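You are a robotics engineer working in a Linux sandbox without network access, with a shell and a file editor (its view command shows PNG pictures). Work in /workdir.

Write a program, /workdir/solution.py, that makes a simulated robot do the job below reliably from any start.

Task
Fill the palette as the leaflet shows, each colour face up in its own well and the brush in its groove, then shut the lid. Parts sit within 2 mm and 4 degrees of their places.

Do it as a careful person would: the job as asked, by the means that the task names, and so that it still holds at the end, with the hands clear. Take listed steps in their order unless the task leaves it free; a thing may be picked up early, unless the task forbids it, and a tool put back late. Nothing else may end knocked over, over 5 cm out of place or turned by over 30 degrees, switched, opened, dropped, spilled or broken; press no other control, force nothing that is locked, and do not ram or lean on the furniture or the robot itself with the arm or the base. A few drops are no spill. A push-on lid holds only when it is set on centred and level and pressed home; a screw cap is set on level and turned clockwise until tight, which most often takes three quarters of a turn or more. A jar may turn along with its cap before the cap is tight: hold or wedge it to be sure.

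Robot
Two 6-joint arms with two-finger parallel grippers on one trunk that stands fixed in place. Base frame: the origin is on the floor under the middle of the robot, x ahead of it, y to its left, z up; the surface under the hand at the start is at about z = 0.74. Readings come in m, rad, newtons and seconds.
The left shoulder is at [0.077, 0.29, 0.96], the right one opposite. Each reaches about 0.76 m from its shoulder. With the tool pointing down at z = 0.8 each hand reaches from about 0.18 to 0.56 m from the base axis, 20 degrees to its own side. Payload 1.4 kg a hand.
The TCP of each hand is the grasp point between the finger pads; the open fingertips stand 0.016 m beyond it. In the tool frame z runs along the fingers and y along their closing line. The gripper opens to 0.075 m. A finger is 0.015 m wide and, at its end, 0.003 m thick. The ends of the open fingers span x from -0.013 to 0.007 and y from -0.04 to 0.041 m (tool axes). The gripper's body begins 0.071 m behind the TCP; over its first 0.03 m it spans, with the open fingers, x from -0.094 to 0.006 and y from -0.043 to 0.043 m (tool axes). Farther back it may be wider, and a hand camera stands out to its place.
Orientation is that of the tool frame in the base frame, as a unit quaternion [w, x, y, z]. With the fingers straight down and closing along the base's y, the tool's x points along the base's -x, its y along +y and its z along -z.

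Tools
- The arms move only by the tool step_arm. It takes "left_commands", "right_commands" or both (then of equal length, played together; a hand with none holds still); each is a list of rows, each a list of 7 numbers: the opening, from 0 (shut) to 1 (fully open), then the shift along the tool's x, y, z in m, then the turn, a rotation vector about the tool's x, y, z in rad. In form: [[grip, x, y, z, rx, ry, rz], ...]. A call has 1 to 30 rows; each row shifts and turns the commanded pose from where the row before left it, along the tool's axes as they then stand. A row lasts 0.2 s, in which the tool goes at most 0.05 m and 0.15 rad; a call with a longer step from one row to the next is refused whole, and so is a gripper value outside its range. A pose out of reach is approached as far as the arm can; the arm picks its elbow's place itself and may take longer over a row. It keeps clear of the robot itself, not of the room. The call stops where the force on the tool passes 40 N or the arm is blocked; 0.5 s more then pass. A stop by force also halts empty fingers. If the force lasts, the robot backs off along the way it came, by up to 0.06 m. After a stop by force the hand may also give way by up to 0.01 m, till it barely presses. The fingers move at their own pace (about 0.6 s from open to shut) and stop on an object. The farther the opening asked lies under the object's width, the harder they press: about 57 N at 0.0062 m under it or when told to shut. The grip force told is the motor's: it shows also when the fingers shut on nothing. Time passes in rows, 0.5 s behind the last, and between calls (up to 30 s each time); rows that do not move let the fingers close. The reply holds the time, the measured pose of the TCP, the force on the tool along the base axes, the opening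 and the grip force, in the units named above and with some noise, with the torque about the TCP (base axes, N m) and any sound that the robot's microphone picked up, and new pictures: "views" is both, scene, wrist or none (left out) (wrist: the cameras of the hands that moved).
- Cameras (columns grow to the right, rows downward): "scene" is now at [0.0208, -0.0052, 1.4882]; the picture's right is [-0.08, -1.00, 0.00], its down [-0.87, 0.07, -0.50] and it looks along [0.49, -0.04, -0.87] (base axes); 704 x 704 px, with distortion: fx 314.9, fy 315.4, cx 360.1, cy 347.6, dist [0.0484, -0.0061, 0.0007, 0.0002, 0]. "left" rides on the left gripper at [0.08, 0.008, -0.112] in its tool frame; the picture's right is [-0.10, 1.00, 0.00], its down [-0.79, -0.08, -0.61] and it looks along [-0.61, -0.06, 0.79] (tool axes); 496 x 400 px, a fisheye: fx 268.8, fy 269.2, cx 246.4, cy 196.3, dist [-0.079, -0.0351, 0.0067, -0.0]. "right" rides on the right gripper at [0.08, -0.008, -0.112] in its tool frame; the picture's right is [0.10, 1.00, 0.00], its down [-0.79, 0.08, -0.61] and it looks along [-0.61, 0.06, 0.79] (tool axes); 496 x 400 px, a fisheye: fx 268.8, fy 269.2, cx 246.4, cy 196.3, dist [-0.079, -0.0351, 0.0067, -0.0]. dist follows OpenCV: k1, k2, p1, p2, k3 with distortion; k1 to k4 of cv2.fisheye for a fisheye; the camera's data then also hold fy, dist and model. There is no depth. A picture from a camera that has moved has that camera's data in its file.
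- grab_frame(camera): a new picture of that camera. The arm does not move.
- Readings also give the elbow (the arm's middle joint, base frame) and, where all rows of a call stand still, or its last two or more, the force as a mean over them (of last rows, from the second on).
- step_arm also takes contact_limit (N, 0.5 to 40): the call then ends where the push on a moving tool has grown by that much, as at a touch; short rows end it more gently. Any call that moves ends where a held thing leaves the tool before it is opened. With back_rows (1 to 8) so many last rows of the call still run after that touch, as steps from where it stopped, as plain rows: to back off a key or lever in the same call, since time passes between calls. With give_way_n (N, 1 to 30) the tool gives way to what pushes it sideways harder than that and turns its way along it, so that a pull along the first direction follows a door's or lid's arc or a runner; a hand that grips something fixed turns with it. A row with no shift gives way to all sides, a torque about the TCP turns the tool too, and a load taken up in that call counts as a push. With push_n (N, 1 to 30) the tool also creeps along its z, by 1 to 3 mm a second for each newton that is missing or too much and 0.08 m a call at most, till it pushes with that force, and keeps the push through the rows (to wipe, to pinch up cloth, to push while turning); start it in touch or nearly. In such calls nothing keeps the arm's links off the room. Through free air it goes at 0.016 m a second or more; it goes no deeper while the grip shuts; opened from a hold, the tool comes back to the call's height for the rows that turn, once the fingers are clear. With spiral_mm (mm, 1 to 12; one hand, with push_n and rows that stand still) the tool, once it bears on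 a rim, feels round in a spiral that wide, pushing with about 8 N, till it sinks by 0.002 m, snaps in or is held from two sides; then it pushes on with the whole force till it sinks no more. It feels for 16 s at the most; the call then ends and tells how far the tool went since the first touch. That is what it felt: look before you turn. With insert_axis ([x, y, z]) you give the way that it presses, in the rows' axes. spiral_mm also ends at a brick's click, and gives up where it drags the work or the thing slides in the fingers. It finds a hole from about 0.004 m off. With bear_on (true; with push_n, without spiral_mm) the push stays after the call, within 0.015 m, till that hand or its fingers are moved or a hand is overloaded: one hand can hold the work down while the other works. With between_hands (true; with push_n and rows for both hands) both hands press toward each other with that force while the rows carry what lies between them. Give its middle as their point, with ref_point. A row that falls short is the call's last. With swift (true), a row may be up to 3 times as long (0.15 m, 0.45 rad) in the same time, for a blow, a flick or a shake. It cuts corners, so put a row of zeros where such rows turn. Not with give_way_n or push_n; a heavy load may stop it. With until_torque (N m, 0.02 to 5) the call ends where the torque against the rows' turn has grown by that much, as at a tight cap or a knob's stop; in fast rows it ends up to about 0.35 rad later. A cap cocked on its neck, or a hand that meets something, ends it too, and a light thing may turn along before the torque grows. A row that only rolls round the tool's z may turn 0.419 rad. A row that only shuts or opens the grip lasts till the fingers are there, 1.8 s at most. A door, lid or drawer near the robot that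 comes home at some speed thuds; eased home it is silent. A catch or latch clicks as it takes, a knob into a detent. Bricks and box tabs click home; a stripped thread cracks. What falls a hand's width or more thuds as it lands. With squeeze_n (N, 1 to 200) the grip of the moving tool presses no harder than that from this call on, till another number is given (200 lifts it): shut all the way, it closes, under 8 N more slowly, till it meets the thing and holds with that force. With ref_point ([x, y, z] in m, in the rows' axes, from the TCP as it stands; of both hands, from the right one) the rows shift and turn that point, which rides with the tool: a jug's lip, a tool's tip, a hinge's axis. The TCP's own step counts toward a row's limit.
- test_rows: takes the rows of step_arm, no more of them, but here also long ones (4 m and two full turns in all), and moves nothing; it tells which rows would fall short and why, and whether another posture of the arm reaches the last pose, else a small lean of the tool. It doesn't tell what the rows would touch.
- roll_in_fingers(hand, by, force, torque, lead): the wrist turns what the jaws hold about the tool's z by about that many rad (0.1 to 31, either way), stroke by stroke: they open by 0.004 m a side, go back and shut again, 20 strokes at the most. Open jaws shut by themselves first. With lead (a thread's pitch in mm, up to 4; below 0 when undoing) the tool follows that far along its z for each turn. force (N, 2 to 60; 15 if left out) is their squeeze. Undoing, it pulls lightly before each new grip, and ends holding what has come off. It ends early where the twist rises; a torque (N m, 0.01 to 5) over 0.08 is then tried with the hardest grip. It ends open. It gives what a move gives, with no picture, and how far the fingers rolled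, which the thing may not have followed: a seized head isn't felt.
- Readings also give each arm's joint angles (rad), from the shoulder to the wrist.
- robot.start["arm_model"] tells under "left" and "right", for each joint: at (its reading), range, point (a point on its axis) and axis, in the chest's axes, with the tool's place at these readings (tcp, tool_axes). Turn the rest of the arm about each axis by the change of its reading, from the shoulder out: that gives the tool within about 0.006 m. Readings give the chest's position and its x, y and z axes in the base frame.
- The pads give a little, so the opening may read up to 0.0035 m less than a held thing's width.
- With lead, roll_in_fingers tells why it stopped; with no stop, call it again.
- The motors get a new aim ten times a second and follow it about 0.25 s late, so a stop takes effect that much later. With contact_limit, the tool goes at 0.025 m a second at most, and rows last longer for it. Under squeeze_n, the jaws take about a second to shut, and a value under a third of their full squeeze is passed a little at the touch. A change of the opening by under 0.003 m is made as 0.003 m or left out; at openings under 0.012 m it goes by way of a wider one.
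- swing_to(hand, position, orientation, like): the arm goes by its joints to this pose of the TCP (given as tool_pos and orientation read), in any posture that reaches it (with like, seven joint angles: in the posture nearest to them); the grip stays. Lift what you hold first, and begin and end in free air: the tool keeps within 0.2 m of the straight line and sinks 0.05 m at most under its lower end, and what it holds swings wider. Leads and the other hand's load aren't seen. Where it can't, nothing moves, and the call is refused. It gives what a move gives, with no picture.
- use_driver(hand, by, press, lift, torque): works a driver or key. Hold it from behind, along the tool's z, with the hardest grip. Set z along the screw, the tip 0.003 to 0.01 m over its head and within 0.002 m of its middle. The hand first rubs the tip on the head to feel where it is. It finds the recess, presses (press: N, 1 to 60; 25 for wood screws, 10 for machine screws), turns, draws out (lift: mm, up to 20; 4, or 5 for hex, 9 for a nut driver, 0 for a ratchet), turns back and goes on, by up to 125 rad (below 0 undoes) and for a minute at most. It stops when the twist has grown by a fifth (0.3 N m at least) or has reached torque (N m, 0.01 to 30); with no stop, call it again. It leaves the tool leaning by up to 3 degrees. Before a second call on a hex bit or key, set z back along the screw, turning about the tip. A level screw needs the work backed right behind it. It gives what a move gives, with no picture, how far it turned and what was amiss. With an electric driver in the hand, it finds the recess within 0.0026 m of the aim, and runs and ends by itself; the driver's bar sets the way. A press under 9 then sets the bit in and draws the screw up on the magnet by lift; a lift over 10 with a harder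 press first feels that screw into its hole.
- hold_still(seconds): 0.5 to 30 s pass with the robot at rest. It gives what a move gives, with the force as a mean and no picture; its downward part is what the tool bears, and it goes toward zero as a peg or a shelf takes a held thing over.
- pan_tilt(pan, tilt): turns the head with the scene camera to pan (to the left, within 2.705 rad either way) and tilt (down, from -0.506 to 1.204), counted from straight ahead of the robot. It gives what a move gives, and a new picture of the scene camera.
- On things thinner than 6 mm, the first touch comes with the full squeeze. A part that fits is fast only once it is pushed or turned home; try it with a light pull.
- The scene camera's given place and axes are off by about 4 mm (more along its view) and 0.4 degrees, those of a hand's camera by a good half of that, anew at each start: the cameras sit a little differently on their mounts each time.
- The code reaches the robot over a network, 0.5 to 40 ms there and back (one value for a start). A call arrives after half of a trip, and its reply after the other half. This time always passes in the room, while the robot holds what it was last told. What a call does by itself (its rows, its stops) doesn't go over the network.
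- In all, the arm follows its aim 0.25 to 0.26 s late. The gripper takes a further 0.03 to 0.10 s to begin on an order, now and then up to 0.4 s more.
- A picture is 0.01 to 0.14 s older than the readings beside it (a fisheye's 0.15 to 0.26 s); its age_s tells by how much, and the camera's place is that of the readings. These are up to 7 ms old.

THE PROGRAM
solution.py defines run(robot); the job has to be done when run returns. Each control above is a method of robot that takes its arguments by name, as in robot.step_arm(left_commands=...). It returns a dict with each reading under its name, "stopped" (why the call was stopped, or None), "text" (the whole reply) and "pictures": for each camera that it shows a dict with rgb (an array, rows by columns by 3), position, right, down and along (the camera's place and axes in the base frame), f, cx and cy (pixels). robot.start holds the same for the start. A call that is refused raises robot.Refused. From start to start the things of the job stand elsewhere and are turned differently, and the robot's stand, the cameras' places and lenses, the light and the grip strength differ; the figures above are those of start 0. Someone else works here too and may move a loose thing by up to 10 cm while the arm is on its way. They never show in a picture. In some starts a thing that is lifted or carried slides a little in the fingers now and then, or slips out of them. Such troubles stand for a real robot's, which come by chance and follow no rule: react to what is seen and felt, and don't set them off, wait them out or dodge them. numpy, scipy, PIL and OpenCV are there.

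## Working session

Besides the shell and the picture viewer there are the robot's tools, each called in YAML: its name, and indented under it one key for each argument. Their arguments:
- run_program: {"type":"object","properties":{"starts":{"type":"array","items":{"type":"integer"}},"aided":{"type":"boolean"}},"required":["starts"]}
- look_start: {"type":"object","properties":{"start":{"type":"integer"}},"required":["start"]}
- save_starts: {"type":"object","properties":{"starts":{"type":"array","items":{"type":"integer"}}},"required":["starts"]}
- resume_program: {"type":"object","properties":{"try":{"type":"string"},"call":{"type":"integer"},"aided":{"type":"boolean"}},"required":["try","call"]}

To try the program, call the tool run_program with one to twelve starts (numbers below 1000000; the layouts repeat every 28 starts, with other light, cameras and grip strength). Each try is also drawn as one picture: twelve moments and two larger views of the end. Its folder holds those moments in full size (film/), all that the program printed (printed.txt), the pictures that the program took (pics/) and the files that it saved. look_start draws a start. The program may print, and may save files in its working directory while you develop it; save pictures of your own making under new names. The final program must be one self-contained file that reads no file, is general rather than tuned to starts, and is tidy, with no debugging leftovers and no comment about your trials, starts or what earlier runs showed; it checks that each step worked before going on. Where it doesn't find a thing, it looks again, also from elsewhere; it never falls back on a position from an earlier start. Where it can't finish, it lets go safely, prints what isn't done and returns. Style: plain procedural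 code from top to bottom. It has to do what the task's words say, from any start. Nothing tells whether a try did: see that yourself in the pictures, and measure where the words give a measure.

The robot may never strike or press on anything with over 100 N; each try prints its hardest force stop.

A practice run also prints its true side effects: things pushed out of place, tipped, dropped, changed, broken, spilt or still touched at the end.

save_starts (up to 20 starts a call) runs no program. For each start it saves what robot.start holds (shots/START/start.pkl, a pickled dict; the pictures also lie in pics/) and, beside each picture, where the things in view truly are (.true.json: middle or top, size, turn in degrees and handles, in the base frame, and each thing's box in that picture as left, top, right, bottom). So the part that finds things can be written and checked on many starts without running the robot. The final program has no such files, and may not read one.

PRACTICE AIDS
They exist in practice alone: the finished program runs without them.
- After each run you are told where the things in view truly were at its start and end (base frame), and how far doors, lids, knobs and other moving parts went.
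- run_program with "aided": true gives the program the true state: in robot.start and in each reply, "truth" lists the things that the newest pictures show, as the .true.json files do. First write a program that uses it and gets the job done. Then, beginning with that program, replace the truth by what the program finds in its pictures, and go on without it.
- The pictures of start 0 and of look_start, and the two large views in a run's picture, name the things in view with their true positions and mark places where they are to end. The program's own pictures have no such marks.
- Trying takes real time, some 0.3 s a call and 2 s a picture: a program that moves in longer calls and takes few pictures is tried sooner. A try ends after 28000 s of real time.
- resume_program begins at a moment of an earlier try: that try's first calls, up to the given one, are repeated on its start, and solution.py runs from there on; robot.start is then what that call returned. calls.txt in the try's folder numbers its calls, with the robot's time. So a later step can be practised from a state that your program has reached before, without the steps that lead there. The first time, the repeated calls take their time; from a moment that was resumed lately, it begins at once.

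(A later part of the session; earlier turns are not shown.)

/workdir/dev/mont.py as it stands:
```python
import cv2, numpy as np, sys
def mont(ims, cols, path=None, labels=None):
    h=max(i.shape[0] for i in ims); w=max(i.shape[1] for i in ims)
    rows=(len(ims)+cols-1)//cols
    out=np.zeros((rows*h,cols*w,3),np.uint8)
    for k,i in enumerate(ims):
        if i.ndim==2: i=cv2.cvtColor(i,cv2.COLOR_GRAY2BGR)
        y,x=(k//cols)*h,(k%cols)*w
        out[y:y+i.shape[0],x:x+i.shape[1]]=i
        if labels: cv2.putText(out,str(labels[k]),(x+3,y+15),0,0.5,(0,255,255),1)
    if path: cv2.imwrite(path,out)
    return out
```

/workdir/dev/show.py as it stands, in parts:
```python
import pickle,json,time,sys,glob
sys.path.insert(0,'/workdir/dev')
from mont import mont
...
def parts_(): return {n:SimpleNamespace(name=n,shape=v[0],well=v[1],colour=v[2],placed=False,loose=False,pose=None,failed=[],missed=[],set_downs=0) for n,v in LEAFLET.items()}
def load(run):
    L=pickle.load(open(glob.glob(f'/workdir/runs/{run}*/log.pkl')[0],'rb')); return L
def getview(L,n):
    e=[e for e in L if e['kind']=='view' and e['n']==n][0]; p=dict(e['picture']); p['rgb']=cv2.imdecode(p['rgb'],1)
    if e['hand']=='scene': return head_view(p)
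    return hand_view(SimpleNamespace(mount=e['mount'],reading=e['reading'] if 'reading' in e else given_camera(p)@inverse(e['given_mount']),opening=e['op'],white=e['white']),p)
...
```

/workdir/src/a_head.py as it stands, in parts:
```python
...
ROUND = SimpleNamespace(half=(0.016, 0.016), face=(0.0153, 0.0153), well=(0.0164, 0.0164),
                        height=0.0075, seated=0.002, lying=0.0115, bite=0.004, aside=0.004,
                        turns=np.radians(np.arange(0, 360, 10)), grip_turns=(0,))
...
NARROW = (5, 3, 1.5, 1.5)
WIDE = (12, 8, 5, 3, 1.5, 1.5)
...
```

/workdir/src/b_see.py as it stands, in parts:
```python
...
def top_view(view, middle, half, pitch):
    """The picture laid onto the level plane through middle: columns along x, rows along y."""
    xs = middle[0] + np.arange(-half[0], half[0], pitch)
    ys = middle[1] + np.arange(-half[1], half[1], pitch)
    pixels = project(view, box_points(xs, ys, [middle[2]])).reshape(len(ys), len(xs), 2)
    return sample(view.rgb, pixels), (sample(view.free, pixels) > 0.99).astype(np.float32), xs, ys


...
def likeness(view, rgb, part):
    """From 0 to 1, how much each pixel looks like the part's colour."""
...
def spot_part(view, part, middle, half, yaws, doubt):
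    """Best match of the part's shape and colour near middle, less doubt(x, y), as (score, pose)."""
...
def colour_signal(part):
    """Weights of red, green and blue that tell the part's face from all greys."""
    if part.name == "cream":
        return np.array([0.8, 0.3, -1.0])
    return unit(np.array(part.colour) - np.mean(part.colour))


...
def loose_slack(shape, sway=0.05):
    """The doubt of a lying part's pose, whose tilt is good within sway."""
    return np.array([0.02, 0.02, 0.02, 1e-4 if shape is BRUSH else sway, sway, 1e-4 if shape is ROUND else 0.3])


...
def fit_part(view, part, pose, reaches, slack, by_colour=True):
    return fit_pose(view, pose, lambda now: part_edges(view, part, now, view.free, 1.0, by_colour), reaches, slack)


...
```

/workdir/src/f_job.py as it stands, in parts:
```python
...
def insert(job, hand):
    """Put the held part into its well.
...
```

View /workdir/view/b.png

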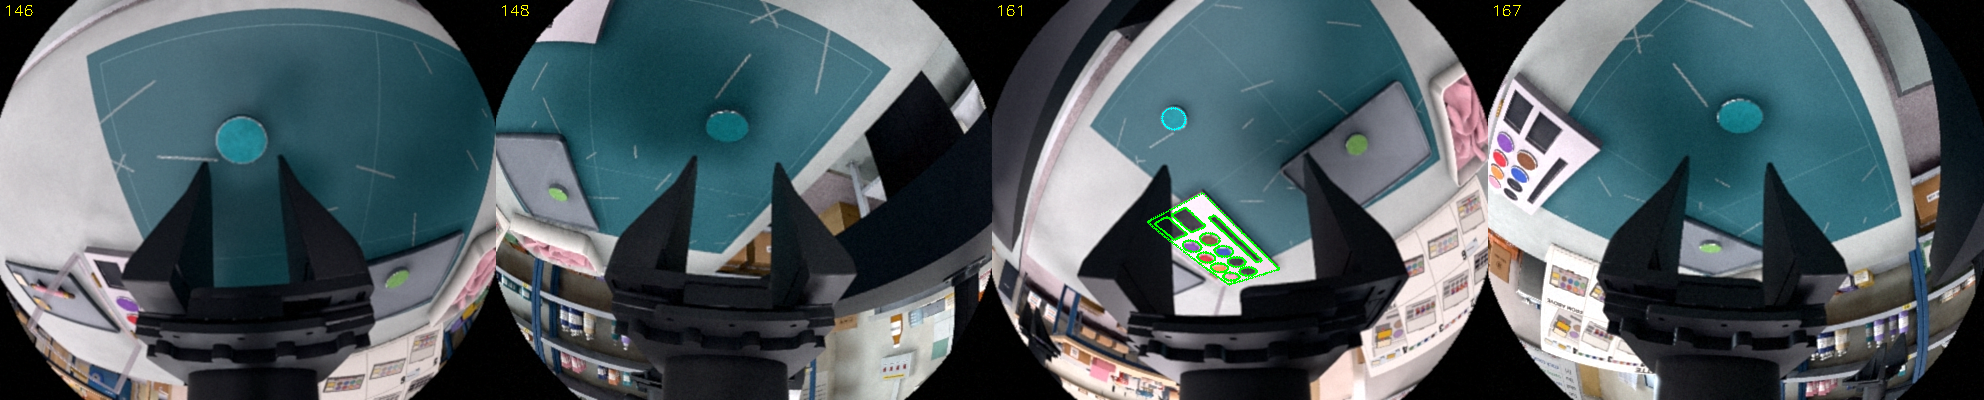

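View /workdir/view/a.png

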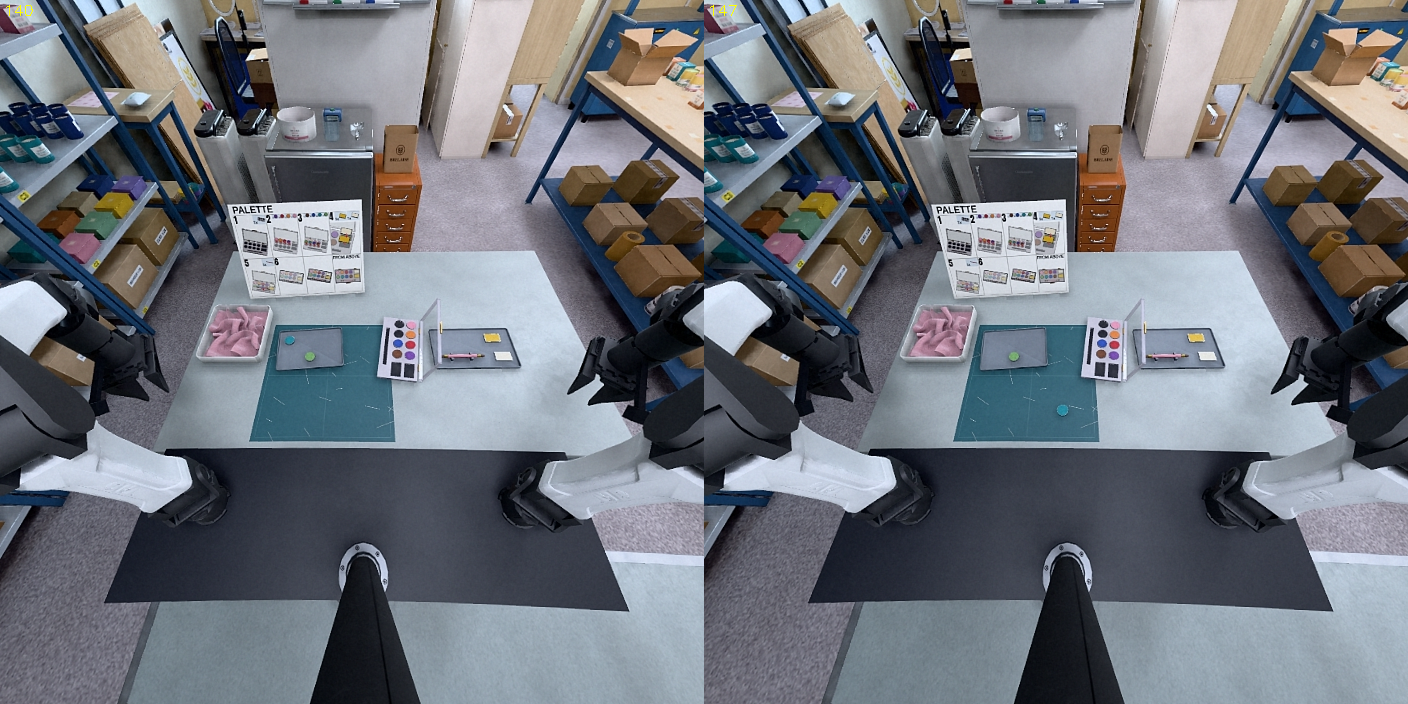

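```bash
cd /workdir; grep -H -A4 "== teal" runs/0[234]*/dev.txt >/dev/null; python - <<'E'
import glob,re
for f in sorted(glob.glob('/workdir/runs/0[234]*/dev.txt')):
    t=open(f).read()
    for m in re.finditer(r'#(\d+) head teal (\S+) \[\s*(\S+)\s+(\S+)\s*\]',t):
        x,y=float(m.group(3)),float(m.group(4))
        if x<0.4 and '044_start129' not in f: print(f.split('/')[-2],m.group(0), re.search(r'spot teal (\S+)',t[m.end():]).group(1) if 'spot teal' in t[m.end():] else '')
E
cat > dev/t_teal.py <<'E'
import sys; sys.path.insert(0,'/workdir/dev')
from show import *
import show; show.say=lambda *a:None
L=load('044_start129'); P=parts_()['teal']
ims=[]
for e in L:
    if e['kind']=='view' and e['n']>=146:
        v=getview(L,e['n']); mid=np.array([0.292,0.008,0.7515])
        if v.near and np.linalg.norm(v.camera[:3,3]-mid)>0.22: continue
        if not v.near and e['n'] not in (147,149,154,155): continue
        top,seen,xs,ys=top_view(v,mid,(0.06,0.06),0.0015)
        st=top@colour_signal(P); lk=likeness(v,top,P)
        s,p=spot_part(v,P,mid,(0.045,0.045) if v.near else (0.25,0.6),[0],lambda x,y:0*x)
        f=''
        if v.near and p is not None: f=[round(fit_part(v,P,p,r,loose_slack(ROUND),c)[1],2) for r,c in ((NARROW,1),(NARROW,0),(WIDE,1))]
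        print(e['n'],e['hand'],'%.2f'%s,None if p is None else p[:2,3].round(3),f)
        ims.append(cv2.resize(np.vstack([np.clip(top[...,::-1]*200,0,255),np.repeat(np.clip(st*600,0,255)[...,None],3,2),np.repeat(lk[...,None]*255,3,2)]).astype(np.uint8),None,fx=2,fy=2))
mont(ims[:12],12,'/workdir/view/a.png',list(range(len(ims[:12]))))
E
python dev/t_teal.py
```

```text
023_start13 #114 head teal 1.01 [ 0.306 -0.104] 0.86
024_start116 #128 head teal 0.62 [ 0.373 -0.028] 0.61
024_start121 #116 head teal 0.55 [ 0.35  -0.002] 0.61
024_start127 #127 head teal 0.79 [ 0.361 -0.021] 0.60
024_start129 #147 head teal 0.36 [ 0.313 -0.03 ] 0.28
024_start129 #149 head teal 0.36 [ 0.315 -0.03 ] 0.64
024_start138 #119 head teal 0.57 [ 0.303 -0.078] 0.49
025_start144 #125 head teal 1.01 [ 0.304 -0.157] 0.96
025_start145 #105 head teal 0.84 [0.317 0.003] 0.84
027_start144 #115 head teal 1.01 [ 0.305 -0.156] 0.92
027_start145 #109 head teal 0.85 [0.317 0.005] 0.83
027_start183 #113 head teal 0.44 [ 0.353 -0.026] 0.47
027_start185 #133 head teal 0.68 [ 0.304 -0.017] 0.47
028_start116 #119 head teal 0.77 [0.307 0.003] 0.68
028_start116 #122 head teal 0.78 [0.307 0.003] 0.86
030_start209 #115 head teal 0.46 [0.355 0.021] 0.62
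033_start213 #128 head teal 0.61 [0.308 0.006] 0.50
033_start222 #112 head teal 0.57 [0.309 0.004] 0.85
035_start228 #173 head teal 1.02 [ 0.295 -0.139] 0.95
035_start229 #121 head teal 0.40 [ 0.306 -0.039] 0.47
035_start233 #139 head teal 0.57 [0.303 0.022] 0.61
041_start237 #135 head teal 0.57 [ 0.386 -0.014] 0.59
041_start32 #188 head teal 0.96 [ 0.376 -0.136] 0.88
041_start54 #139 head teal 0.69 [ 0.355 -0.008] 0.70
042_start183 #130 head teal 0.53 [ 0.321 -0.042] 0.58
042_start209 #184 head teal 0.50 [0.355 0.005] 0.58
042_start237 #153 head teal 0.56 [0.384 0.003] 0.63
042_start43 #129 head teal 0.68 [0.306 0.01 ] 0.62
042_start45 #148 head teal 0.53 [ 0.309 -0.004] 0.33
042_start45 #150 head teal 0.43 [ 0.309 -0.004] 0.28
042_start45 #152 head teal 0.33 [ 0.309 -0.004] 0.31
042_start45 #153 head teal 0.40 [ 0.309 -0.004] 0.31
042_start45 #155 head teal 0.24 [ 0.309 -0.004] 0.62
042_start45 #156 head teal 0.29 [ 0.309 -0.004] 0.62
042_start45 #157 head teal 0.25 [ 0.309 -0.006] 0.62
042_start45 #158 head teal 0.39 [0.222 0.28 ] 0.62
043_start41 #171 head teal 0.51 [0.347 0.017] 0.68
044_start127 #130 head teal 0.78 [ 0.358 -0.025] 0.86
044_start37 #133 head teal 0.62 [0.357 0.006] 0.73
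044_start45 #138 head teal 0.51 [ 0.309 -0.004] 0.42
146 left 0.63 [0.286 0.006] [np.float64(1.0), np.float64(1.0), np.float64(1.0)]
147 scene 0.43 [0.224 0.278] 
148 right 0.31 [0.295 0.02 ] [np.float64(0.98), np.float64(0.91), np.float64(0.98)]
149 scene 0.43 [0.224 0.278] 
151 right 0.00 None 
154 scene 0.43 [0.224 0.278] 
155 scene 0.43 [0.226 0.28 ] 
167 right 0.22 [0.295 0.018] [np.float64(1.0), np.float64(0.94), np.float64(1.0)]
169 left 0.00 None 
186 right 0.18 [ 0.284 -0.021] [np.float64(0.31), np.float64(0.42), np.float64(0.36)]
200 right 0.19 [0.293 0.018] [np.float64(1.0), np.float64(0.97), np.float64(1.0)]
204 right 0.00 None 
```

View /workdir/view/a.png

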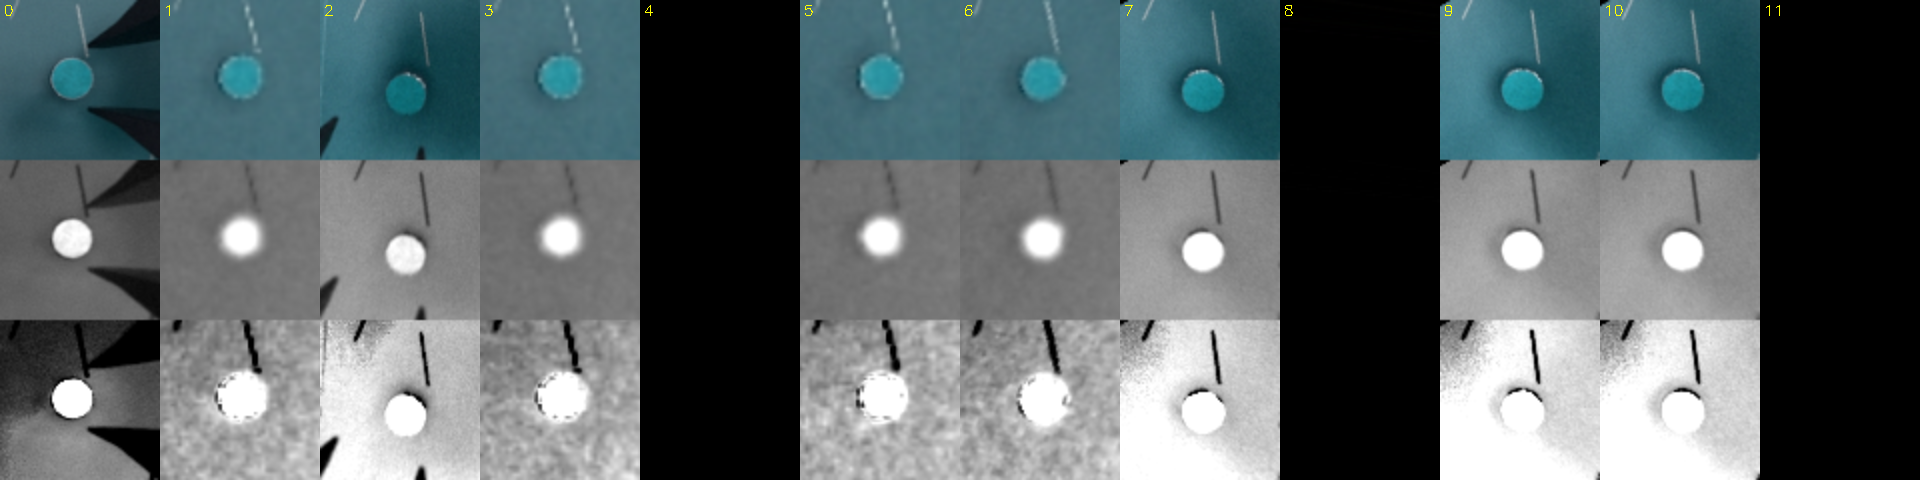

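```bash
cd /workdir; ls; wc -l src/*.py; cat src/a_head.py; cat src/b_see.py
```

```text
__pycache__
build.py
dev
old
pics
runs
shots
solution.py
src
start0
view
  168 src/a_head.py
  426 src/b_see.py
  342 src/c_plan.py
  208 src/d_move.py
  351 src/e_look.py
  435 src/f_job.py
   37 src/z_dev.py
 1967 total
"""Fill the make-up palette as its leaflet shows, then shut the lid.

The head camera finds the things roughly. Each grasp and each insertion is then
steered by the hand's own camera, by fitting the known outlines of the parts and
of the wells to its picture, because the arm's readings are too far off for it.
"""
from types import SimpleNamespace

import cv2
import numpy as np
from scipy.sparse.csgraph import dijkstra
from scipy.spatial.transform import Rotation

# ---------------------------------------------------------------- the things

TABLE_Z = 0.74
CASE_HALF = np.array([0.116, 0.060])
CASE_HEIGHT = 0.011
HINGE_Y = 0.063
LID_LENGTH = 0.126
LID_THICKNESS = 0.008
LID_OPEN = np.radians(108)

# Half lengths of a part, of its coloured face and of its well. A part's frame lies in
# the middle of its face, that of the brush on its axis, so high over its underside.
# It looks the same at all its turns, and can be taken across at all its grip_turns.
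# It is laid down so far aside of its well, and pushed from there.
ROUND = SimpleNamespace(half=(0.016, 0.016), face=(0.0153, 0.0153), well=(0.0164, 0.0164),
                        height=0.0075, seated=0.002, lying=0.0115, bite=0.004, aside=0.004,
                        turns=np.radians(np.arange(0, 360, 10)), grip_turns=(0,))
OBLONG = SimpleNamespace(half=(0.024, 0.015), face=(0.0233, 0.0143), well=(0.0245, 0.0155),
                         height=0.0075, seated=0.002, lying=0.0115, bite=0.004, aside=0.004,
                         turns=np.radians([0, 180]), grip_turns=(0, np.pi / 2))
BRUSH = SimpleNamespace(half=(0.070, 0.005), face=(0.045, 0.005), well=(0.0714, 0.006),
                        height=0.005, seated=0.0, lying=0.016, bite=0.003, aside=0.007,
                        turns=np.radians([0, 180]), grip_turns=(0,))

# What the leaflet shows, in its order. Places are in the case's frame: on its top face,
# with x toward the oblong wells and y toward the hinge. Colours are relative to the table's.
LEAFLET = {
    "purple": (ROUND, (0.029, 0.036), (0.67, 0.38, 0.85)),
    "red": (ROUND, (-0.011, 0.036), (1.01, 0.26, 0.31)),
    "orange": (ROUND, (-0.051, 0.036), (1.18, 0.76, 0.55)),
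    "pink": (ROUND, (-0.091, 0.036), (1.19, 0.77, 0.89)),
    "brown": (ROUND, (0.029, -0.004), (0.64, 0.40, 0.26)),
    "blue": (ROUND, (-0.011, -0.004), (0.32, 0.46, 0.94)),
    "teal": (ROUND, (-0.051, -0.004), (0.24, 0.78, 0.84)),
    "green": (ROUND, (-0.091, -0.004), (0.68, 0.90, 0.53)),
    "yellow": (OBLONG, (0.083, -0.004), (1.25, 1.03, 0.53)),
    "cream": (OBLONG, (0.083, 0.036), (1.30, 1.22, 1.12)),
    "brush": (BRUSH, (0.0, -0.041), (1.19, 0.77, 0.89)),
}
CASE_COLOUR = (1.10, 1.02, 1.08)
WELL_COLOUR = (0.25, 0.24, 0.25)

# ---------------------------------------------------------------- the hand

FULL_OPENING = 0.075
TIP_FRONT, TIP_BACK, TIP_END = 0.007, -0.0036, 0.0142
TIP = np.array([0.005, 0.0, 0.0162])
WRIST = np.array([-0.0435, 0.0, -0.167])
SHOULDER_OFFSET, UPPER_ARM, FOREARM, WRIST_LINK = 0.02, 0.264, 0.2524, 0.0737
WRIST_BEND_LIMIT, WRIST_TURN_LIMIT = 1.775, 2.059
TRUNK_FRONT, TRUNK_TOP = 0.166, 1.0
POINTING_DOWN = np.diag([-1.0, 1.0, -1.0])
UP = np.array([0.0, 0.0, 1.0])
MOST_LEAN = np.radians(47)
STOP_OVER_COST = 2.0
HARD_COST, HOPELESS_COST = 11.0, 40.0
CASE_PULLS = [-0.04 * np.array([np.cos(angle), np.sin(angle), 0]) for angle in np.radians([0, -25, 25, -50, 50])]
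WALL_OPENING = 0.022
CARRY_HEIGHT = 0.036
PUSH_HEIGHT = 0.0035
LEVEL, CENTRED = 0.09, 0.0022
OVER_THE_LID = 0.915
LID_BEARINGS = (0.018, 0.028, 0.04)
SQUEEZE = 40
MOST_TRIES = 20
AIM_SCALE = np.array([1, 1, 1, 0.12, 0.15, 0.15])
ALL_YAWS = np.radians(np.arange(0, 180, 7.5))

# How far, in pixels, the rounds of a fit look for edges.
NARROW = (5, 3, 1.5, 1.5)
WIDE = (12, 8, 5, 3, 1.5, 1.5)


# ---------------------------------------------------------------- geometry

def turn(vector):
    return cv2.Rodrigues(np.asarray(vector, float))[0]


def frame(position=(0, 0, 0), axes=None):
    pose = np.eye(4)
    pose[:3, 3] = position
    if axes is not None:
        pose[:3, :3] = axes
    return pose


def flat_frame(x, y, z, yaw=0.0):
    return frame((x, y, z), turn(UP * yaw))


def inverse(pose):
    return frame(-pose[:3, :3].T @ pose[:3, 3], pose[:3, :3].T)


def carry(pose, points):
    return np.asarray(points) @ pose[:3, :3].T + pose[:3, 3]


def shifted(pose, shift):
    return frame(shift) @ pose


def yaw_of(pose):
    return np.arctan2(pose[1, 0], pose[0, 0])


def tilt_of(pose):
    return np.arccos(np.clip(pose[2, 2], -1, 1))


def wrap(angle, period=2 * np.pi):
    return (angle + period / 2) % period - period / 2


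def unit(vectors):
    return vectors / (np.linalg.norm(vectors, axis=-1, keepdims=True) + 1e-12)


def box_points(xs, ys, zs):
    return np.array(np.meshgrid(xs, ys, zs), float).reshape(3, -1).T


def outline(shape, half, spacing=0.003):
    """Points on a circle or rectangle round the origin, and their outward normals."""
    if shape is ROUND:
        angles = np.linspace(0, 2 * np.pi, int(2 * np.pi * half[0] / spacing), endpoint=False)
        normals = np.c_[np.cos(angles), np.sin(angles), 0 * angles]
        return normals * half[0], normals
    points, normals = [], []
    for axis in (0, 1):
        reach = half[1 - axis] - 0.002
        for sign in (-1, 1):
            for along in np.linspace(-reach, reach, int(2 * reach / spacing) + 2):
                points.append(np.eye(3)[axis] * sign * half[axis] + np.eye(3)[1 - axis] * along)
                normals.append(np.eye(3)[axis] * sign)
    return np.array(points), np.array(normals)


def covers(shape, half, x, y):
    if shape is ROUND:
        return np.hypot(x, y) <= half[0]
    return (abs(x) <= half[0]) & (abs(y) <= half[1])


def off_case(case, points):
    """How far points lie outside the case's outline."""
    return (abs(carry(inverse(case.pose), points)[..., :2]) - CASE_HALF).max(-1)


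def seat_of(part):
    """Where the part belongs, in the case's frame."""
    return flat_frame(*part.well, part.shape.seated)


# ---------------------------------------------------------------- cameras

def given_camera(picture):
    axes = np.array([picture["right"], picture["down"], picture["along"]], float).T
    u, _, v = np.linalg.svd(axes)
    return frame(picture["position"], u @ v)


def project(view, points):
    """The pixels at which the view shows these points of the base frame."""
    lens = view.picture
    k = lens["dist"]
    x, y, z = carry(inverse(view.camera), points).T
    if lens.get("model") == "fisheye":
        radius = np.hypot(x, y) + 1e-12
        angle = np.minimum(np.arctan2(radius, z), 1.3)
        scale = angle * np.polyval([k[3], k[2], k[1], k[0], 1], angle ** 2) / radius
        u, v = x * scale, y * scale
    else:
        x, y = x / np.maximum(z, 0.05), y / np.maximum(z, 0.05)
        r2 = np.minimum(x * x + y * y, 4.0)
        scale = np.polyval([k[4], k[1], k[0], 1], r2)
        u = x * scale + 2 * k[2] * x * y + k[3] * (r2 + 2 * x * x)
        v = y * scale + 2 * k[3] * x * y + k[2] * (r2 + 2 * y * y)
    return np.c_[lens["f"] * u + lens["cx"], lens.get("fy", lens["f"]) * v + lens["cy"]]


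def sample(image, pixels):
    pixels = pixels.astype(np.float32)
    return cv2.remap(image, pixels[..., 0], pixels[..., 1], cv2.INTER_LINEAR)


def top_view(view, middle, half, pitch):
    """The picture laid onto the level plane through middle: columns along x, rows along y."""
    xs = middle[0] + np.arange(-half[0], half[0], pitch)
    ys = middle[1] + np.arange(-half[1], half[1], pitch)
    pixels = project(view, box_points(xs, ys, [middle[2]])).reshape(len(ys), len(xs), 2)
    return sample(view.rgb, pixels), (sample(view.free, pixels) > 0.99).astype(np.float32), xs, ys


def table_white(view):
    """The table's colour in this view, taken as the middling hue of its bright part."""
    top, seen, _, _ = top_view(view, (0.42, 0.0, TABLE_Z), (0.24, 0.5), 0.005)
    colours = top[seen > 0]
    level = colours.mean(1)
    plain = np.ptp(colours, axis=1) < 0.35 * level
    bright = plain & (level >= np.percentile(level[plain], 45))
    unclipped = bright & (colours.max(1) < 250)
    use = unclipped if unclipped.sum() > 0.1 * bright.sum() else bright
    return np.median(colours[use] / level[use, None], 0) * np.median(level[bright])


def head_view(picture):
    rgb = picture["rgb"].astype(np.float32)
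    view = SimpleNamespace(picture=picture, camera=given_camera(picture), rgb=rgb,
                           free=np.ones(rgb.shape[:2], np.float32), near=False)
    view.rgb = rgb / table_white(view).astype(np.float32)
    return view


def blank_out(free, view, points, margin):
    """Mark what a convex body with these corners hides."""
    hull = cv2.convexHull(np.round(project(view, points) * 8).astype(np.int32))
    cv2.fillConvexPoly(free, hull, 0, shift=3)
    cv2.polylines(free, [hull], True, 0, 2 * margin, shift=3)


def finger_thickness(back):
    return np.interp(back, [0, 0.02, 0.034, 0.08], [0.0022, 0.006, 0.0105, 0.028])


def finger_rear(back):
    return np.interp(back, [0, 0.02, 0.07, 0.08], [TIP_BACK, -0.0205, -0.075, -0.075])


def finger_points(opening, side, backs):
    """Corners of a finger's sections, so far back from its end, in the tool frame."""
    return np.vstack([box_points([TIP_FRONT, finger_rear(back)],
                                 side * (opening / 2 + np.array([0, finger_thickness(back)])),
                                 [TIP_END - back]) for back in backs])


def hand_view(hand, picture):
    """A hand camera's picture, placed by its calibrated mount, with the gripper masked."""
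    tool, opening = hand.reading, hand.opening
    rgb = picture["rgb"].astype(np.float32) / hand.white
    view = SimpleNamespace(picture=picture, camera=tool @ hand.mount, tool=tool, rgb=rgb,
                           opening=opening, near=True)
    rows, columns = np.indices(rgb.shape[:2])
    in_lens = np.hypot(columns - picture["cx"], rows - picture["cy"]) < 0.86 * picture["f"]
    view.free = in_lens.astype(np.float32)
    for side in (-1, 1):
        for backs in ((0, 0.02), (0.02, 0.034), (0.034, 0.055, 0.08)):
            blank_out(view.free, view, carry(tool, finger_points(opening, side, backs)), 1)
    body = box_points([-0.094, 0.008], np.linspace(-0.07, 0.07, 5), [-0.064, -0.13])
    blank_out(view.free, view, carry(tool, body), 2)
    return view


def body_points(shape):
    rim = outline(shape, shape.half)[0] if shape is ROUND else box_points(
        [-shape.half[0], shape.half[0]], [-shape.half[1], shape.half[1]], [0])
    top = shape.height if shape is BRUSH else 0.0
    return np.vstack([rim + UP * top, rim - UP * shape.height])


# ---------------------------------------------------------------- finding things roughly

def hue_and_saturation(rgb):
    rgb = np.asarray(rgb, np.float32)
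    a = rgb[..., 0] - (rgb[..., 1] + rgb[..., 2]) / 2
    b = 0.866 * (rgb[..., 1] - rgb[..., 2])
    return np.degrees(np.arctan2(b, a)), np.hypot(a, b) / (rgb.mean(-1) + 0.02)


def likeness(view, rgb, part):
    """From 0 to 1, how much each pixel looks like the part's colour."""
    hue, saturation = hue_and_saturation(rgb)
    own_hue, own_saturation = hue_and_saturation(part.colour)
    level = rgb.mean(-1) / np.mean(part.colour)
    if part.name == "cream":
        warm = (rgb[..., 0] - rgb[..., 2]) / (rgb.mean(-1) + 0.02)
        fits = np.interp(level, [0.55, 0.9], [0, 1]) * np.interp(warm, [-0.03, 0.08], [0.6, 1])
        if view.near:
            fits = np.maximum(0.7 * fits, np.interp(level, [0.25, 0.45], [0, 1]) * np.interp(warm, [0.04, 0.1], [0, 1]))
        return fits * np.interp(saturation, [0.3, 0.4], [1, 0])
    fits = np.interp(abs(wrap(hue - own_hue, 360)), [10, 19], [1, 0])
    fits *= np.interp(saturation / own_saturation, [0.35, 0.6, 1.9, 2.5], [0, 1, 1, 0])
    if view.near:
        return fits * np.interp(level * saturation / own_saturation, [0.15, 0.55], [0, 1])
    return fits * np.interp(level, [0.5, 0.7, 1.35, 1.7], [0.15, 1, 1, 0])


def stencil_grid(radius, pitch, yaw):
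    steps = np.arange(-int(radius / pitch) - 1, int(radius / pitch) + 2) * pitch
    x, y = np.meshgrid(steps, steps)
    return x * np.cos(yaw) + y * np.sin(yaw), y * np.cos(yaw) - x * np.sin(yaw)


def slide(image, stencil):
    return cv2.filter2D(image.astype(np.float32), -1, stencil.astype(np.float32),
                        borderType=cv2.BORDER_CONSTANT)


def seen_mean(image, seen, area, least):
    """The image's mean over what is seen of the sliding area; it fades where less than the share least is."""
    return slide(image, area) / np.maximum(slide(seen, area), least * area.sum())


def framed(top, seen, face, x, y):
    """From 0 to 1, how clearly an even oblong is brighter than its rim on all four sides."""
    level = np.log(top.mean(-1) + 0.05) * seen
    core = covers(OBLONG, np.subtract(face, 0.003), x, y)
    inside = seen_mean(level, seen, core, 0.01)
    spread = np.sqrt(np.maximum(seen_mean(level ** 2, seen, core, 0.01) - inside ** 2, 0))
    sides = [(sign * across > face[axis]) & (sign * across < face[axis] + 0.005) & (abs(along) < face[1 - axis])
             for axis, (across, along) in enumerate(((x, y), (y, x))) for sign in (-1, 1)]
    steps = np.maximum([inside * seen_mean(seen, seen, side, 0.3) - seen_mean(level, seen, side, 0.3)
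                        for side in sides], 0)
    step = np.sqrt(steps.min(0) * steps.mean(0))
    return step / (step + 0.01 + 10 * spread)


def spot_part(view, part, middle, half, yaws, doubt):
    """Best match of the part's shape and colour near middle, less doubt(x, y), as (score, pose)."""
    shape = part.shape
    pitch = 0.0015 if view.near else 0.002
    border = shape.half[0] + 0.01
    top, seen, xs, ys = top_view(view, middle, np.add(half, border), pitch)
    like = likeness(view, top, part) * seen
    outside = (abs(xs - middle[0]) > half[0]) | (abs(ys - middle[1]) > half[1])[:, None]
    handicap = outside + doubt(*np.meshgrid(xs, ys))
    best = (0.0, None)
    for yaw in ([0.0] if shape is ROUND else yaws):
        x, y = stencil_grid(np.hypot(*shape.face) + 0.012, pitch, yaw)
        around = covers(shape, np.add(shape.face, 0.008), x, y)
        around &= ~covers(shape, np.add(shape.face, 0.002), x, y)
        inside = seen_mean(like, seen, covers(shape, np.subtract(shape.face, 0.001), x, y), 0.6)
        score = inside - seen_mean(like, seen, around, 0.3)
        if part.name == "cream":  # On a white ground only its outline may show.
            score = np.maximum(score, np.minimum(2 * inside, 1) * framed(top, seen, shape.face, x, y))
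        score = cv2.GaussianBlur(score, (0, 0), 0.7) - handicap
        row, column = np.unravel_index(score.argmax(), score.shape)
        if score[row, column] > best[0]:
            best = (score[row, column], flat_frame(xs[column], ys[row], middle[2], yaw))
    return best


def spot_case(view, parts, middle, half, yaws, free=None):
    """Best correlation with a drawing of the case as it should be now, as (score, pose)."""
    pitch = 0.003
    masked = SimpleNamespace(**{**vars(view), "free": view.free if free is None else free})
    top, seen, xs, ys = top_view(masked, middle, np.add(half, 0.13), pitch)
    top = cv2.split(top * seen[..., None])
    squares = sum(channel ** 2 for channel in top)
    allowed = (abs(xs - middle[0]) <= half[0]) & (abs(ys - middle[1]) <= half[1])[:, None]
    best = (0.0, None)
    for yaw in yaws:
        x, y = stencil_grid(np.hypot(*CASE_HALF), pitch, yaw)
        area = covers(OBLONG, CASE_HALF, x, y)
        drawing = np.ones(x.shape + (3,)) * CASE_COLOUR
        for part in parts:
            dx, dy = x - part.well[0], y - part.well[1]
            drawing[covers(part.shape, part.shape.well, dx, dy)] = WELL_COLOUR
            if part.placed:
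                drawing[covers(part.shape, part.shape.face, dx, dy)] = part.colour
            if part.loose:
                area &= ~covers(part.shape, np.add(part.shape.well, 0.004), dx, dy)
        drawing = cv2.split(cv2.GaussianBlur(drawing, (0, 0), 0.7) * area[..., None])
        count = np.maximum(slide(seen, area), 1)
        shared = 0
        spread_top = slide(squares, area)
        spread_drawing = slide(seen, sum(channel ** 2 for channel in drawing))
        for real, drawn in zip(top, drawing):
            sum_real, sum_drawn = slide(real, area), slide(seen, drawn)
            shared = shared + slide(real, drawn) - sum_real * sum_drawn / count
            spread_top -= sum_real ** 2 / count
            spread_drawing -= sum_drawn ** 2 / count
        score = shared / np.sqrt(np.maximum(spread_top, 1) * np.maximum(spread_drawing, 1))
        score *= allowed * np.minimum(count / (0.45 * area.sum()), 1)
        row, column = np.unravel_index(score.argmax(), score.shape)
        if score[row, column] > best[0]:
            best = (score[row, column], flat_frame(xs[column], ys[row], middle[2], yaw))
    return best


def free_spots(view, case, part):
    """Bare places on the table on which the part stands out, the best first, and their costs."""
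    top, _, xs, ys = top_view(view, (0.38, 0, TABLE_Z), (0.19, 0.38), 0.004)
    top = cv2.medianBlur(top, 5)
    size = int(2 * (part.shape.half[0] + 0.025) / 0.004)
    window = cv2.getStructuringElement(cv2.MORPH_ELLIPSE, (size, size))
    busy = (cv2.dilate(top, window) - cv2.erode(top, window)).max(-1)
    x, y = np.meshgrid(xs, ys)
    costs = 12 * busy + 3 * likeness(SimpleNamespace(near=True), top, part) + 0.3 * hue_and_saturation(top)[1]
    costs += 100 * np.maximum(0.06 + part.shape.half[0] - off_case(case, np.stack([x, y, 0 * x], -1)), 0)
    costs += 100 * np.maximum(abs(x - 0.34) - 0.055, 0) + (y / 0.2) ** 2
    spots, costs = np.c_[x[::4, ::4].ravel(), y[::4, ::4].ravel()], costs[::4, ::4].ravel()
    best = np.argsort(costs)[:70]
    return spots[best], costs[best]


def clutter(view, part, tools, width):
    """For each pose of the tool, how much the ground under its open fingers differs from the rest."""
    def colours(points):
        return sample(view.rgb, project(view, points)[None])[0]

    ring = outline(part.shape, np.add(part.shape.half, 0.01))[0]
    ground = np.median(colours(carry(part.pose, ring)), 0)
    outward = width / 2 + np.array([0.006, 0.008, 0.010, 0.012])
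    feet = box_points([-0.005, 0.002, 0.009], np.r_[-outward, outward], [TIP[2]])
    under = colours(np.vstack([carry(tool, feet) for tool in tools])).reshape(len(tools), -1, 3)
    return np.clip(abs(under - ground).max(-1) / ground.mean() - 0.08, 0, 0.25).mean(1)


# ---------------------------------------------------------------- fitting outlines

def edge_set(points, normals, signal, free, weight=1.0, vote=1.0):
    """Outline points at which the colour, weighed by signal, falls along the normals.

    Without a signal, any change of colour counts. The points pull at a fit with their
    weight, and count with their vote when it is judged.
    """
    return SimpleNamespace(points=points, normals=normals, signal=signal, free=free, weight=weight, vote=vote)


def find_edges(view, pose, edges, reach):
    """Look across each outline point for the steepest step.

    Gives the points that the view shows, with the step's pixel, direction and weight.
    """
    points = carry(pose, edges.points)
    normals = edges.normals @ pose[:3, :3].T
    at = project(view, points)
    facing = np.where(abs(edges.normals[:, 2:]) < 1e-6, pose[:3, 2], points - view.camera[:3, 3])
    tangent = unit(project(view, points + 1e-4 * unit(np.cross(facing, normals))) - at)
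    across = np.c_[tangent[:, 1], -tangent[:, 0]]
    across *= np.sign(((project(view, points + 1e-4 * normals) - at) * across).sum(1))[:, None]
    steps = np.arange(-reach - 1, reach + 1.01, 0.25)
    line = at[:, None] + steps[:, None] * across[:, None]
    profile = sum(sample(view.rgb, line + side * tangent[:, None]) for side in (-0.7, 0, 0.7)) / 3
    if edges.signal is None:
        fall = np.linalg.norm(np.sqrt(profile[:, :-6]) - np.sqrt(profile[:, 6:]), axis=2)
    else:
        fall = (profile[:, :-6] - profile[:, 6:]) @ edges.signal
    open_line = sample(edges.free, line)[:, 3:-3] > 0.5
    fall = fall * open_line
    steps = steps[3:-3]
    index = np.arange(len(at))
    peak = np.clip(fall.argmax(1), 1, len(steps) - 2)
    before, top, after = (fall[index, peak + shift] for shift in (-1, 0, 1))
    fine = np.clip(0.5 * (before - after) / np.minimum(before - 2 * top + after, -1e-9), -1, 1)
    found = at + (steps[peak] + 0.25 * fine)[:, None] * across
    shown = open_line[:, abs(steps) <= 1].all(1)
    if not shown.any():
        return edges.points[shown], found[shown], across[shown], top[shown]
    strong = np.clip(top / max(np.percentile(top[shown], 75), 0.03) * 2 - 0.4, 0, 1)
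    strong *= (top >= before) & (top >= after)
    return edges.points[shown], found[shown], across[shown], (strong * edges.weight)[shown]


def fit_pose(view, pose, edge_sets, reaches, slack, near=0.8):
    """Move pose until its outlines lie on the picture's edges, as (pose, share that are near).

    edge_sets(pose) lists the outlines. slack is the doubt of the first pose: shifts
    along and turns about its own axes.
    """
    first, stiffness, share = pose, 1 / np.square(slack), 0.0
    for reach in reaches:
        sets = edge_sets(pose)
        found = [find_edges(view, pose, edges, reach) for edges in sets]
        votes = np.repeat([edges.vote for edges in sets], [len(shown) for shown, *_ in found])
        points, pixels, across, strength = (np.concatenate(column) for column in zip(*found))
        if np.count_nonzero(strength) < 8:
            return pose, 0.0
        for scale in np.array([0.5, 0.3, 0.2, 0.2]) * reach:
            at = project(view, carry(pose, points))
            miss = ((pixels - at) * across).sum(1)
            slope = np.array([((project(view, carry(pose, points + 1e-5 * axis)) - at) * across).sum(1)
                              for axis in np.eye(3)]).T / 1e-5
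            slope = np.c_[slope, np.cross(points, slope)]
            weight = strength / (1 + (miss / scale) ** 2) ** 2 / (0.5 * reach) ** 2 / 0.3
            moved = inverse(first) @ pose
            moved = np.r_[moved[:3, 3], Rotation.from_matrix(moved[:3, :3]).as_rotvec()]
            step = np.linalg.solve(slope.T @ (slope * weight[:, None]) + np.diag(stiffness),
                                   slope.T @ (miss * weight) - stiffness * moved)
            pose = pose @ frame(step[:3], turn(step[3:]))
        share = np.average((abs(miss) < near) & (strength > 0), weights=votes)
    return pose, share


def colour_signal(part):
    """Weights of red, green and blue that tell the part's face from all greys."""
    if part.name == "cream":
        return np.array([0.8, 0.3, -1.0])
    return unit(np.array(part.colour) - np.mean(part.colour))


def part_edges(view, part, pose, free, weight=1.0, by_colour=True):
    """The part's outlines in its own frame."""
    shape = part.shape
    if shape is not BRUSH:
        signal = colour_signal(part) if by_colour else None
        return [edge_set(*outline(shape, shape.face, 0.0015), signal, free, weight)]
    eye = carry(inverse(pose), view.camera[:3, 3])
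    toward = unit(eye * [0, 1, 1])
    beside = np.cross([1, 0, 0], toward)
    radius, reach = shape.face[1], shape.face[0]
    along = np.outer(np.arange(-reach + 0.004, reach - 0.003, 0.002), [1, 0, 0])
    sets = [edge_set(along + side * radius * beside, np.tile(side * beside, (len(along), 1)),
                     colour_signal(part), free, weight) for side in (-1, 1)]
    arc = radius * np.array([np.cos(a) * toward + np.sin(a) * beside for a in np.linspace(-0.5, 0.5, 5)])
    for end in (-1, 1):
        sets.append(edge_set(arc + [end * reach, 0, 0], np.tile([end, 0.0, 0.0], (len(arc), 1)),
                             (0.1, -0.7, 0.9), free, 4 * weight))
    return sets


def loose_slack(shape, sway=0.05):
    """The doubt of a lying part's pose, whose tilt is good within sway."""
    return np.array([0.02, 0.02, 0.02, 1e-4 if shape is BRUSH else sway, sway, 1e-4 if shape is ROUND else 0.3])


def held_slack(part, grasp):
    """The doubt of a held part's pose: it can only slide along the flat jaws and swing between them."""
    swing = 0.006 if part.name == "cream" else 0.05  # Its outline is too faint to tell its tilt.
    across = bool(grasp.turn)
    return np.r_[np.roll([0.005, 0.0005], across), 0.005, np.roll([0.005, swing], across), 0.005]


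def fit_part(view, part, pose, reaches, slack, by_colour=True):
    return fit_pose(view, pose, lambda now: part_edges(view, part, now, view.free, 1.0, by_colour), reaches, slack)


def fit_case(view, parts, pose, reaches, free=None):
    """Fit the empty wells, the case's rim and, less trusted, the pans that are in."""
    free = view.free if free is None else free

    def edge_sets(now):
        beside_parts, sets = free.copy(), []
        for part in parts:
            if part.placed or part.loose:
                seat = seat_of(part)
                blank_out(beside_parts, view, carry(now @ seat, body_points(part.shape)), 1 + 3 * part.loose)
            if part.placed and part.shape is not BRUSH:
                for edges in part_edges(view, part, now @ seat, free, 0.1):
                    edges.points = carry(seat, edges.points)
                    sets.append(edges)
        for part in parts:
            if not (part.placed or part.loose):
                points, normals = outline(part.shape, part.shape.well)
                sets.append(edge_set(points + [*part.well, 0], normals, (-0.4, -0.3, -0.3), beside_parts))
        rim = outline(OBLONG, CASE_HALF, 0.005)
        return sets + [edge_set(*rim, (0.7, -0.1, 0.2), beside_parts, 0.4, 0.3)]

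    return fit_pose(view, pose, edge_sets, reaches, (0.02, 0.02, 0.02, 0.1, 0.1, 0.3), near=1.5)


def finger_edges(view):
    """The outlines of the fingers' ends as their camera sees them, in the tool frame."""
    eye = carry(inverse(view.tool), view.camera[:3, 3])
    backs = np.arange(0.002, 0.034, 0.001)
    thickness = np.polyval([253.6, -10.04, 0.288, 0.0022], backs)
    rear = np.polyval([8.9, -1, TIP_BACK], backs[:18])
    sets = []
    for side in (-1, 1):
        inner = side * view.opening / 2
        for line, outward, weight in (
                ((TIP_FRONT, inner + side * thickness, TIP_END - backs), (0, side, 0), 0.5),
                ((rear, inner, TIP_END - backs[:18]), (0, -side, 0), 1),
                ((TIP_FRONT, inner + side * np.array([0.0008, 0.0011, 0.0014]), TIP_END), (0, 0, 1), 4)):
            points = np.stack(np.broadcast_arrays(*line), 1)
            normals = unit(np.cross(np.gradient(points, axis=0), points - eye))
            normals *= np.sign(normals @ outward)[:, None]
            sets.append(edge_set(points, normals, (-0.4, -0.3, -0.3), np.ones_like(view.free), weight))
    return sets


def fit_mount(view):
    """Where the camera truly sits on the gripper, as (mount, share of the outline that fits)."""
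    dark = SimpleNamespace(**{**vars(view), "rgb": np.log(view.rgb + 0.25)})
    edges, slack = finger_edges(view), (0.01, 0.01, 0.01, 0.001, 0.001, 0.001)
    fits = [fit_pose(dark, view.tool, lambda _: edges, (*first, 5, 3, 2, 1.5, 1.5), slack, near=1.2)
            for first in ((7,), (12, 8), (20, 12, 8))]
    tool, share = max(fits, key=lambda fit: fit[1])
    return inverse(tool) @ view.camera, share
```

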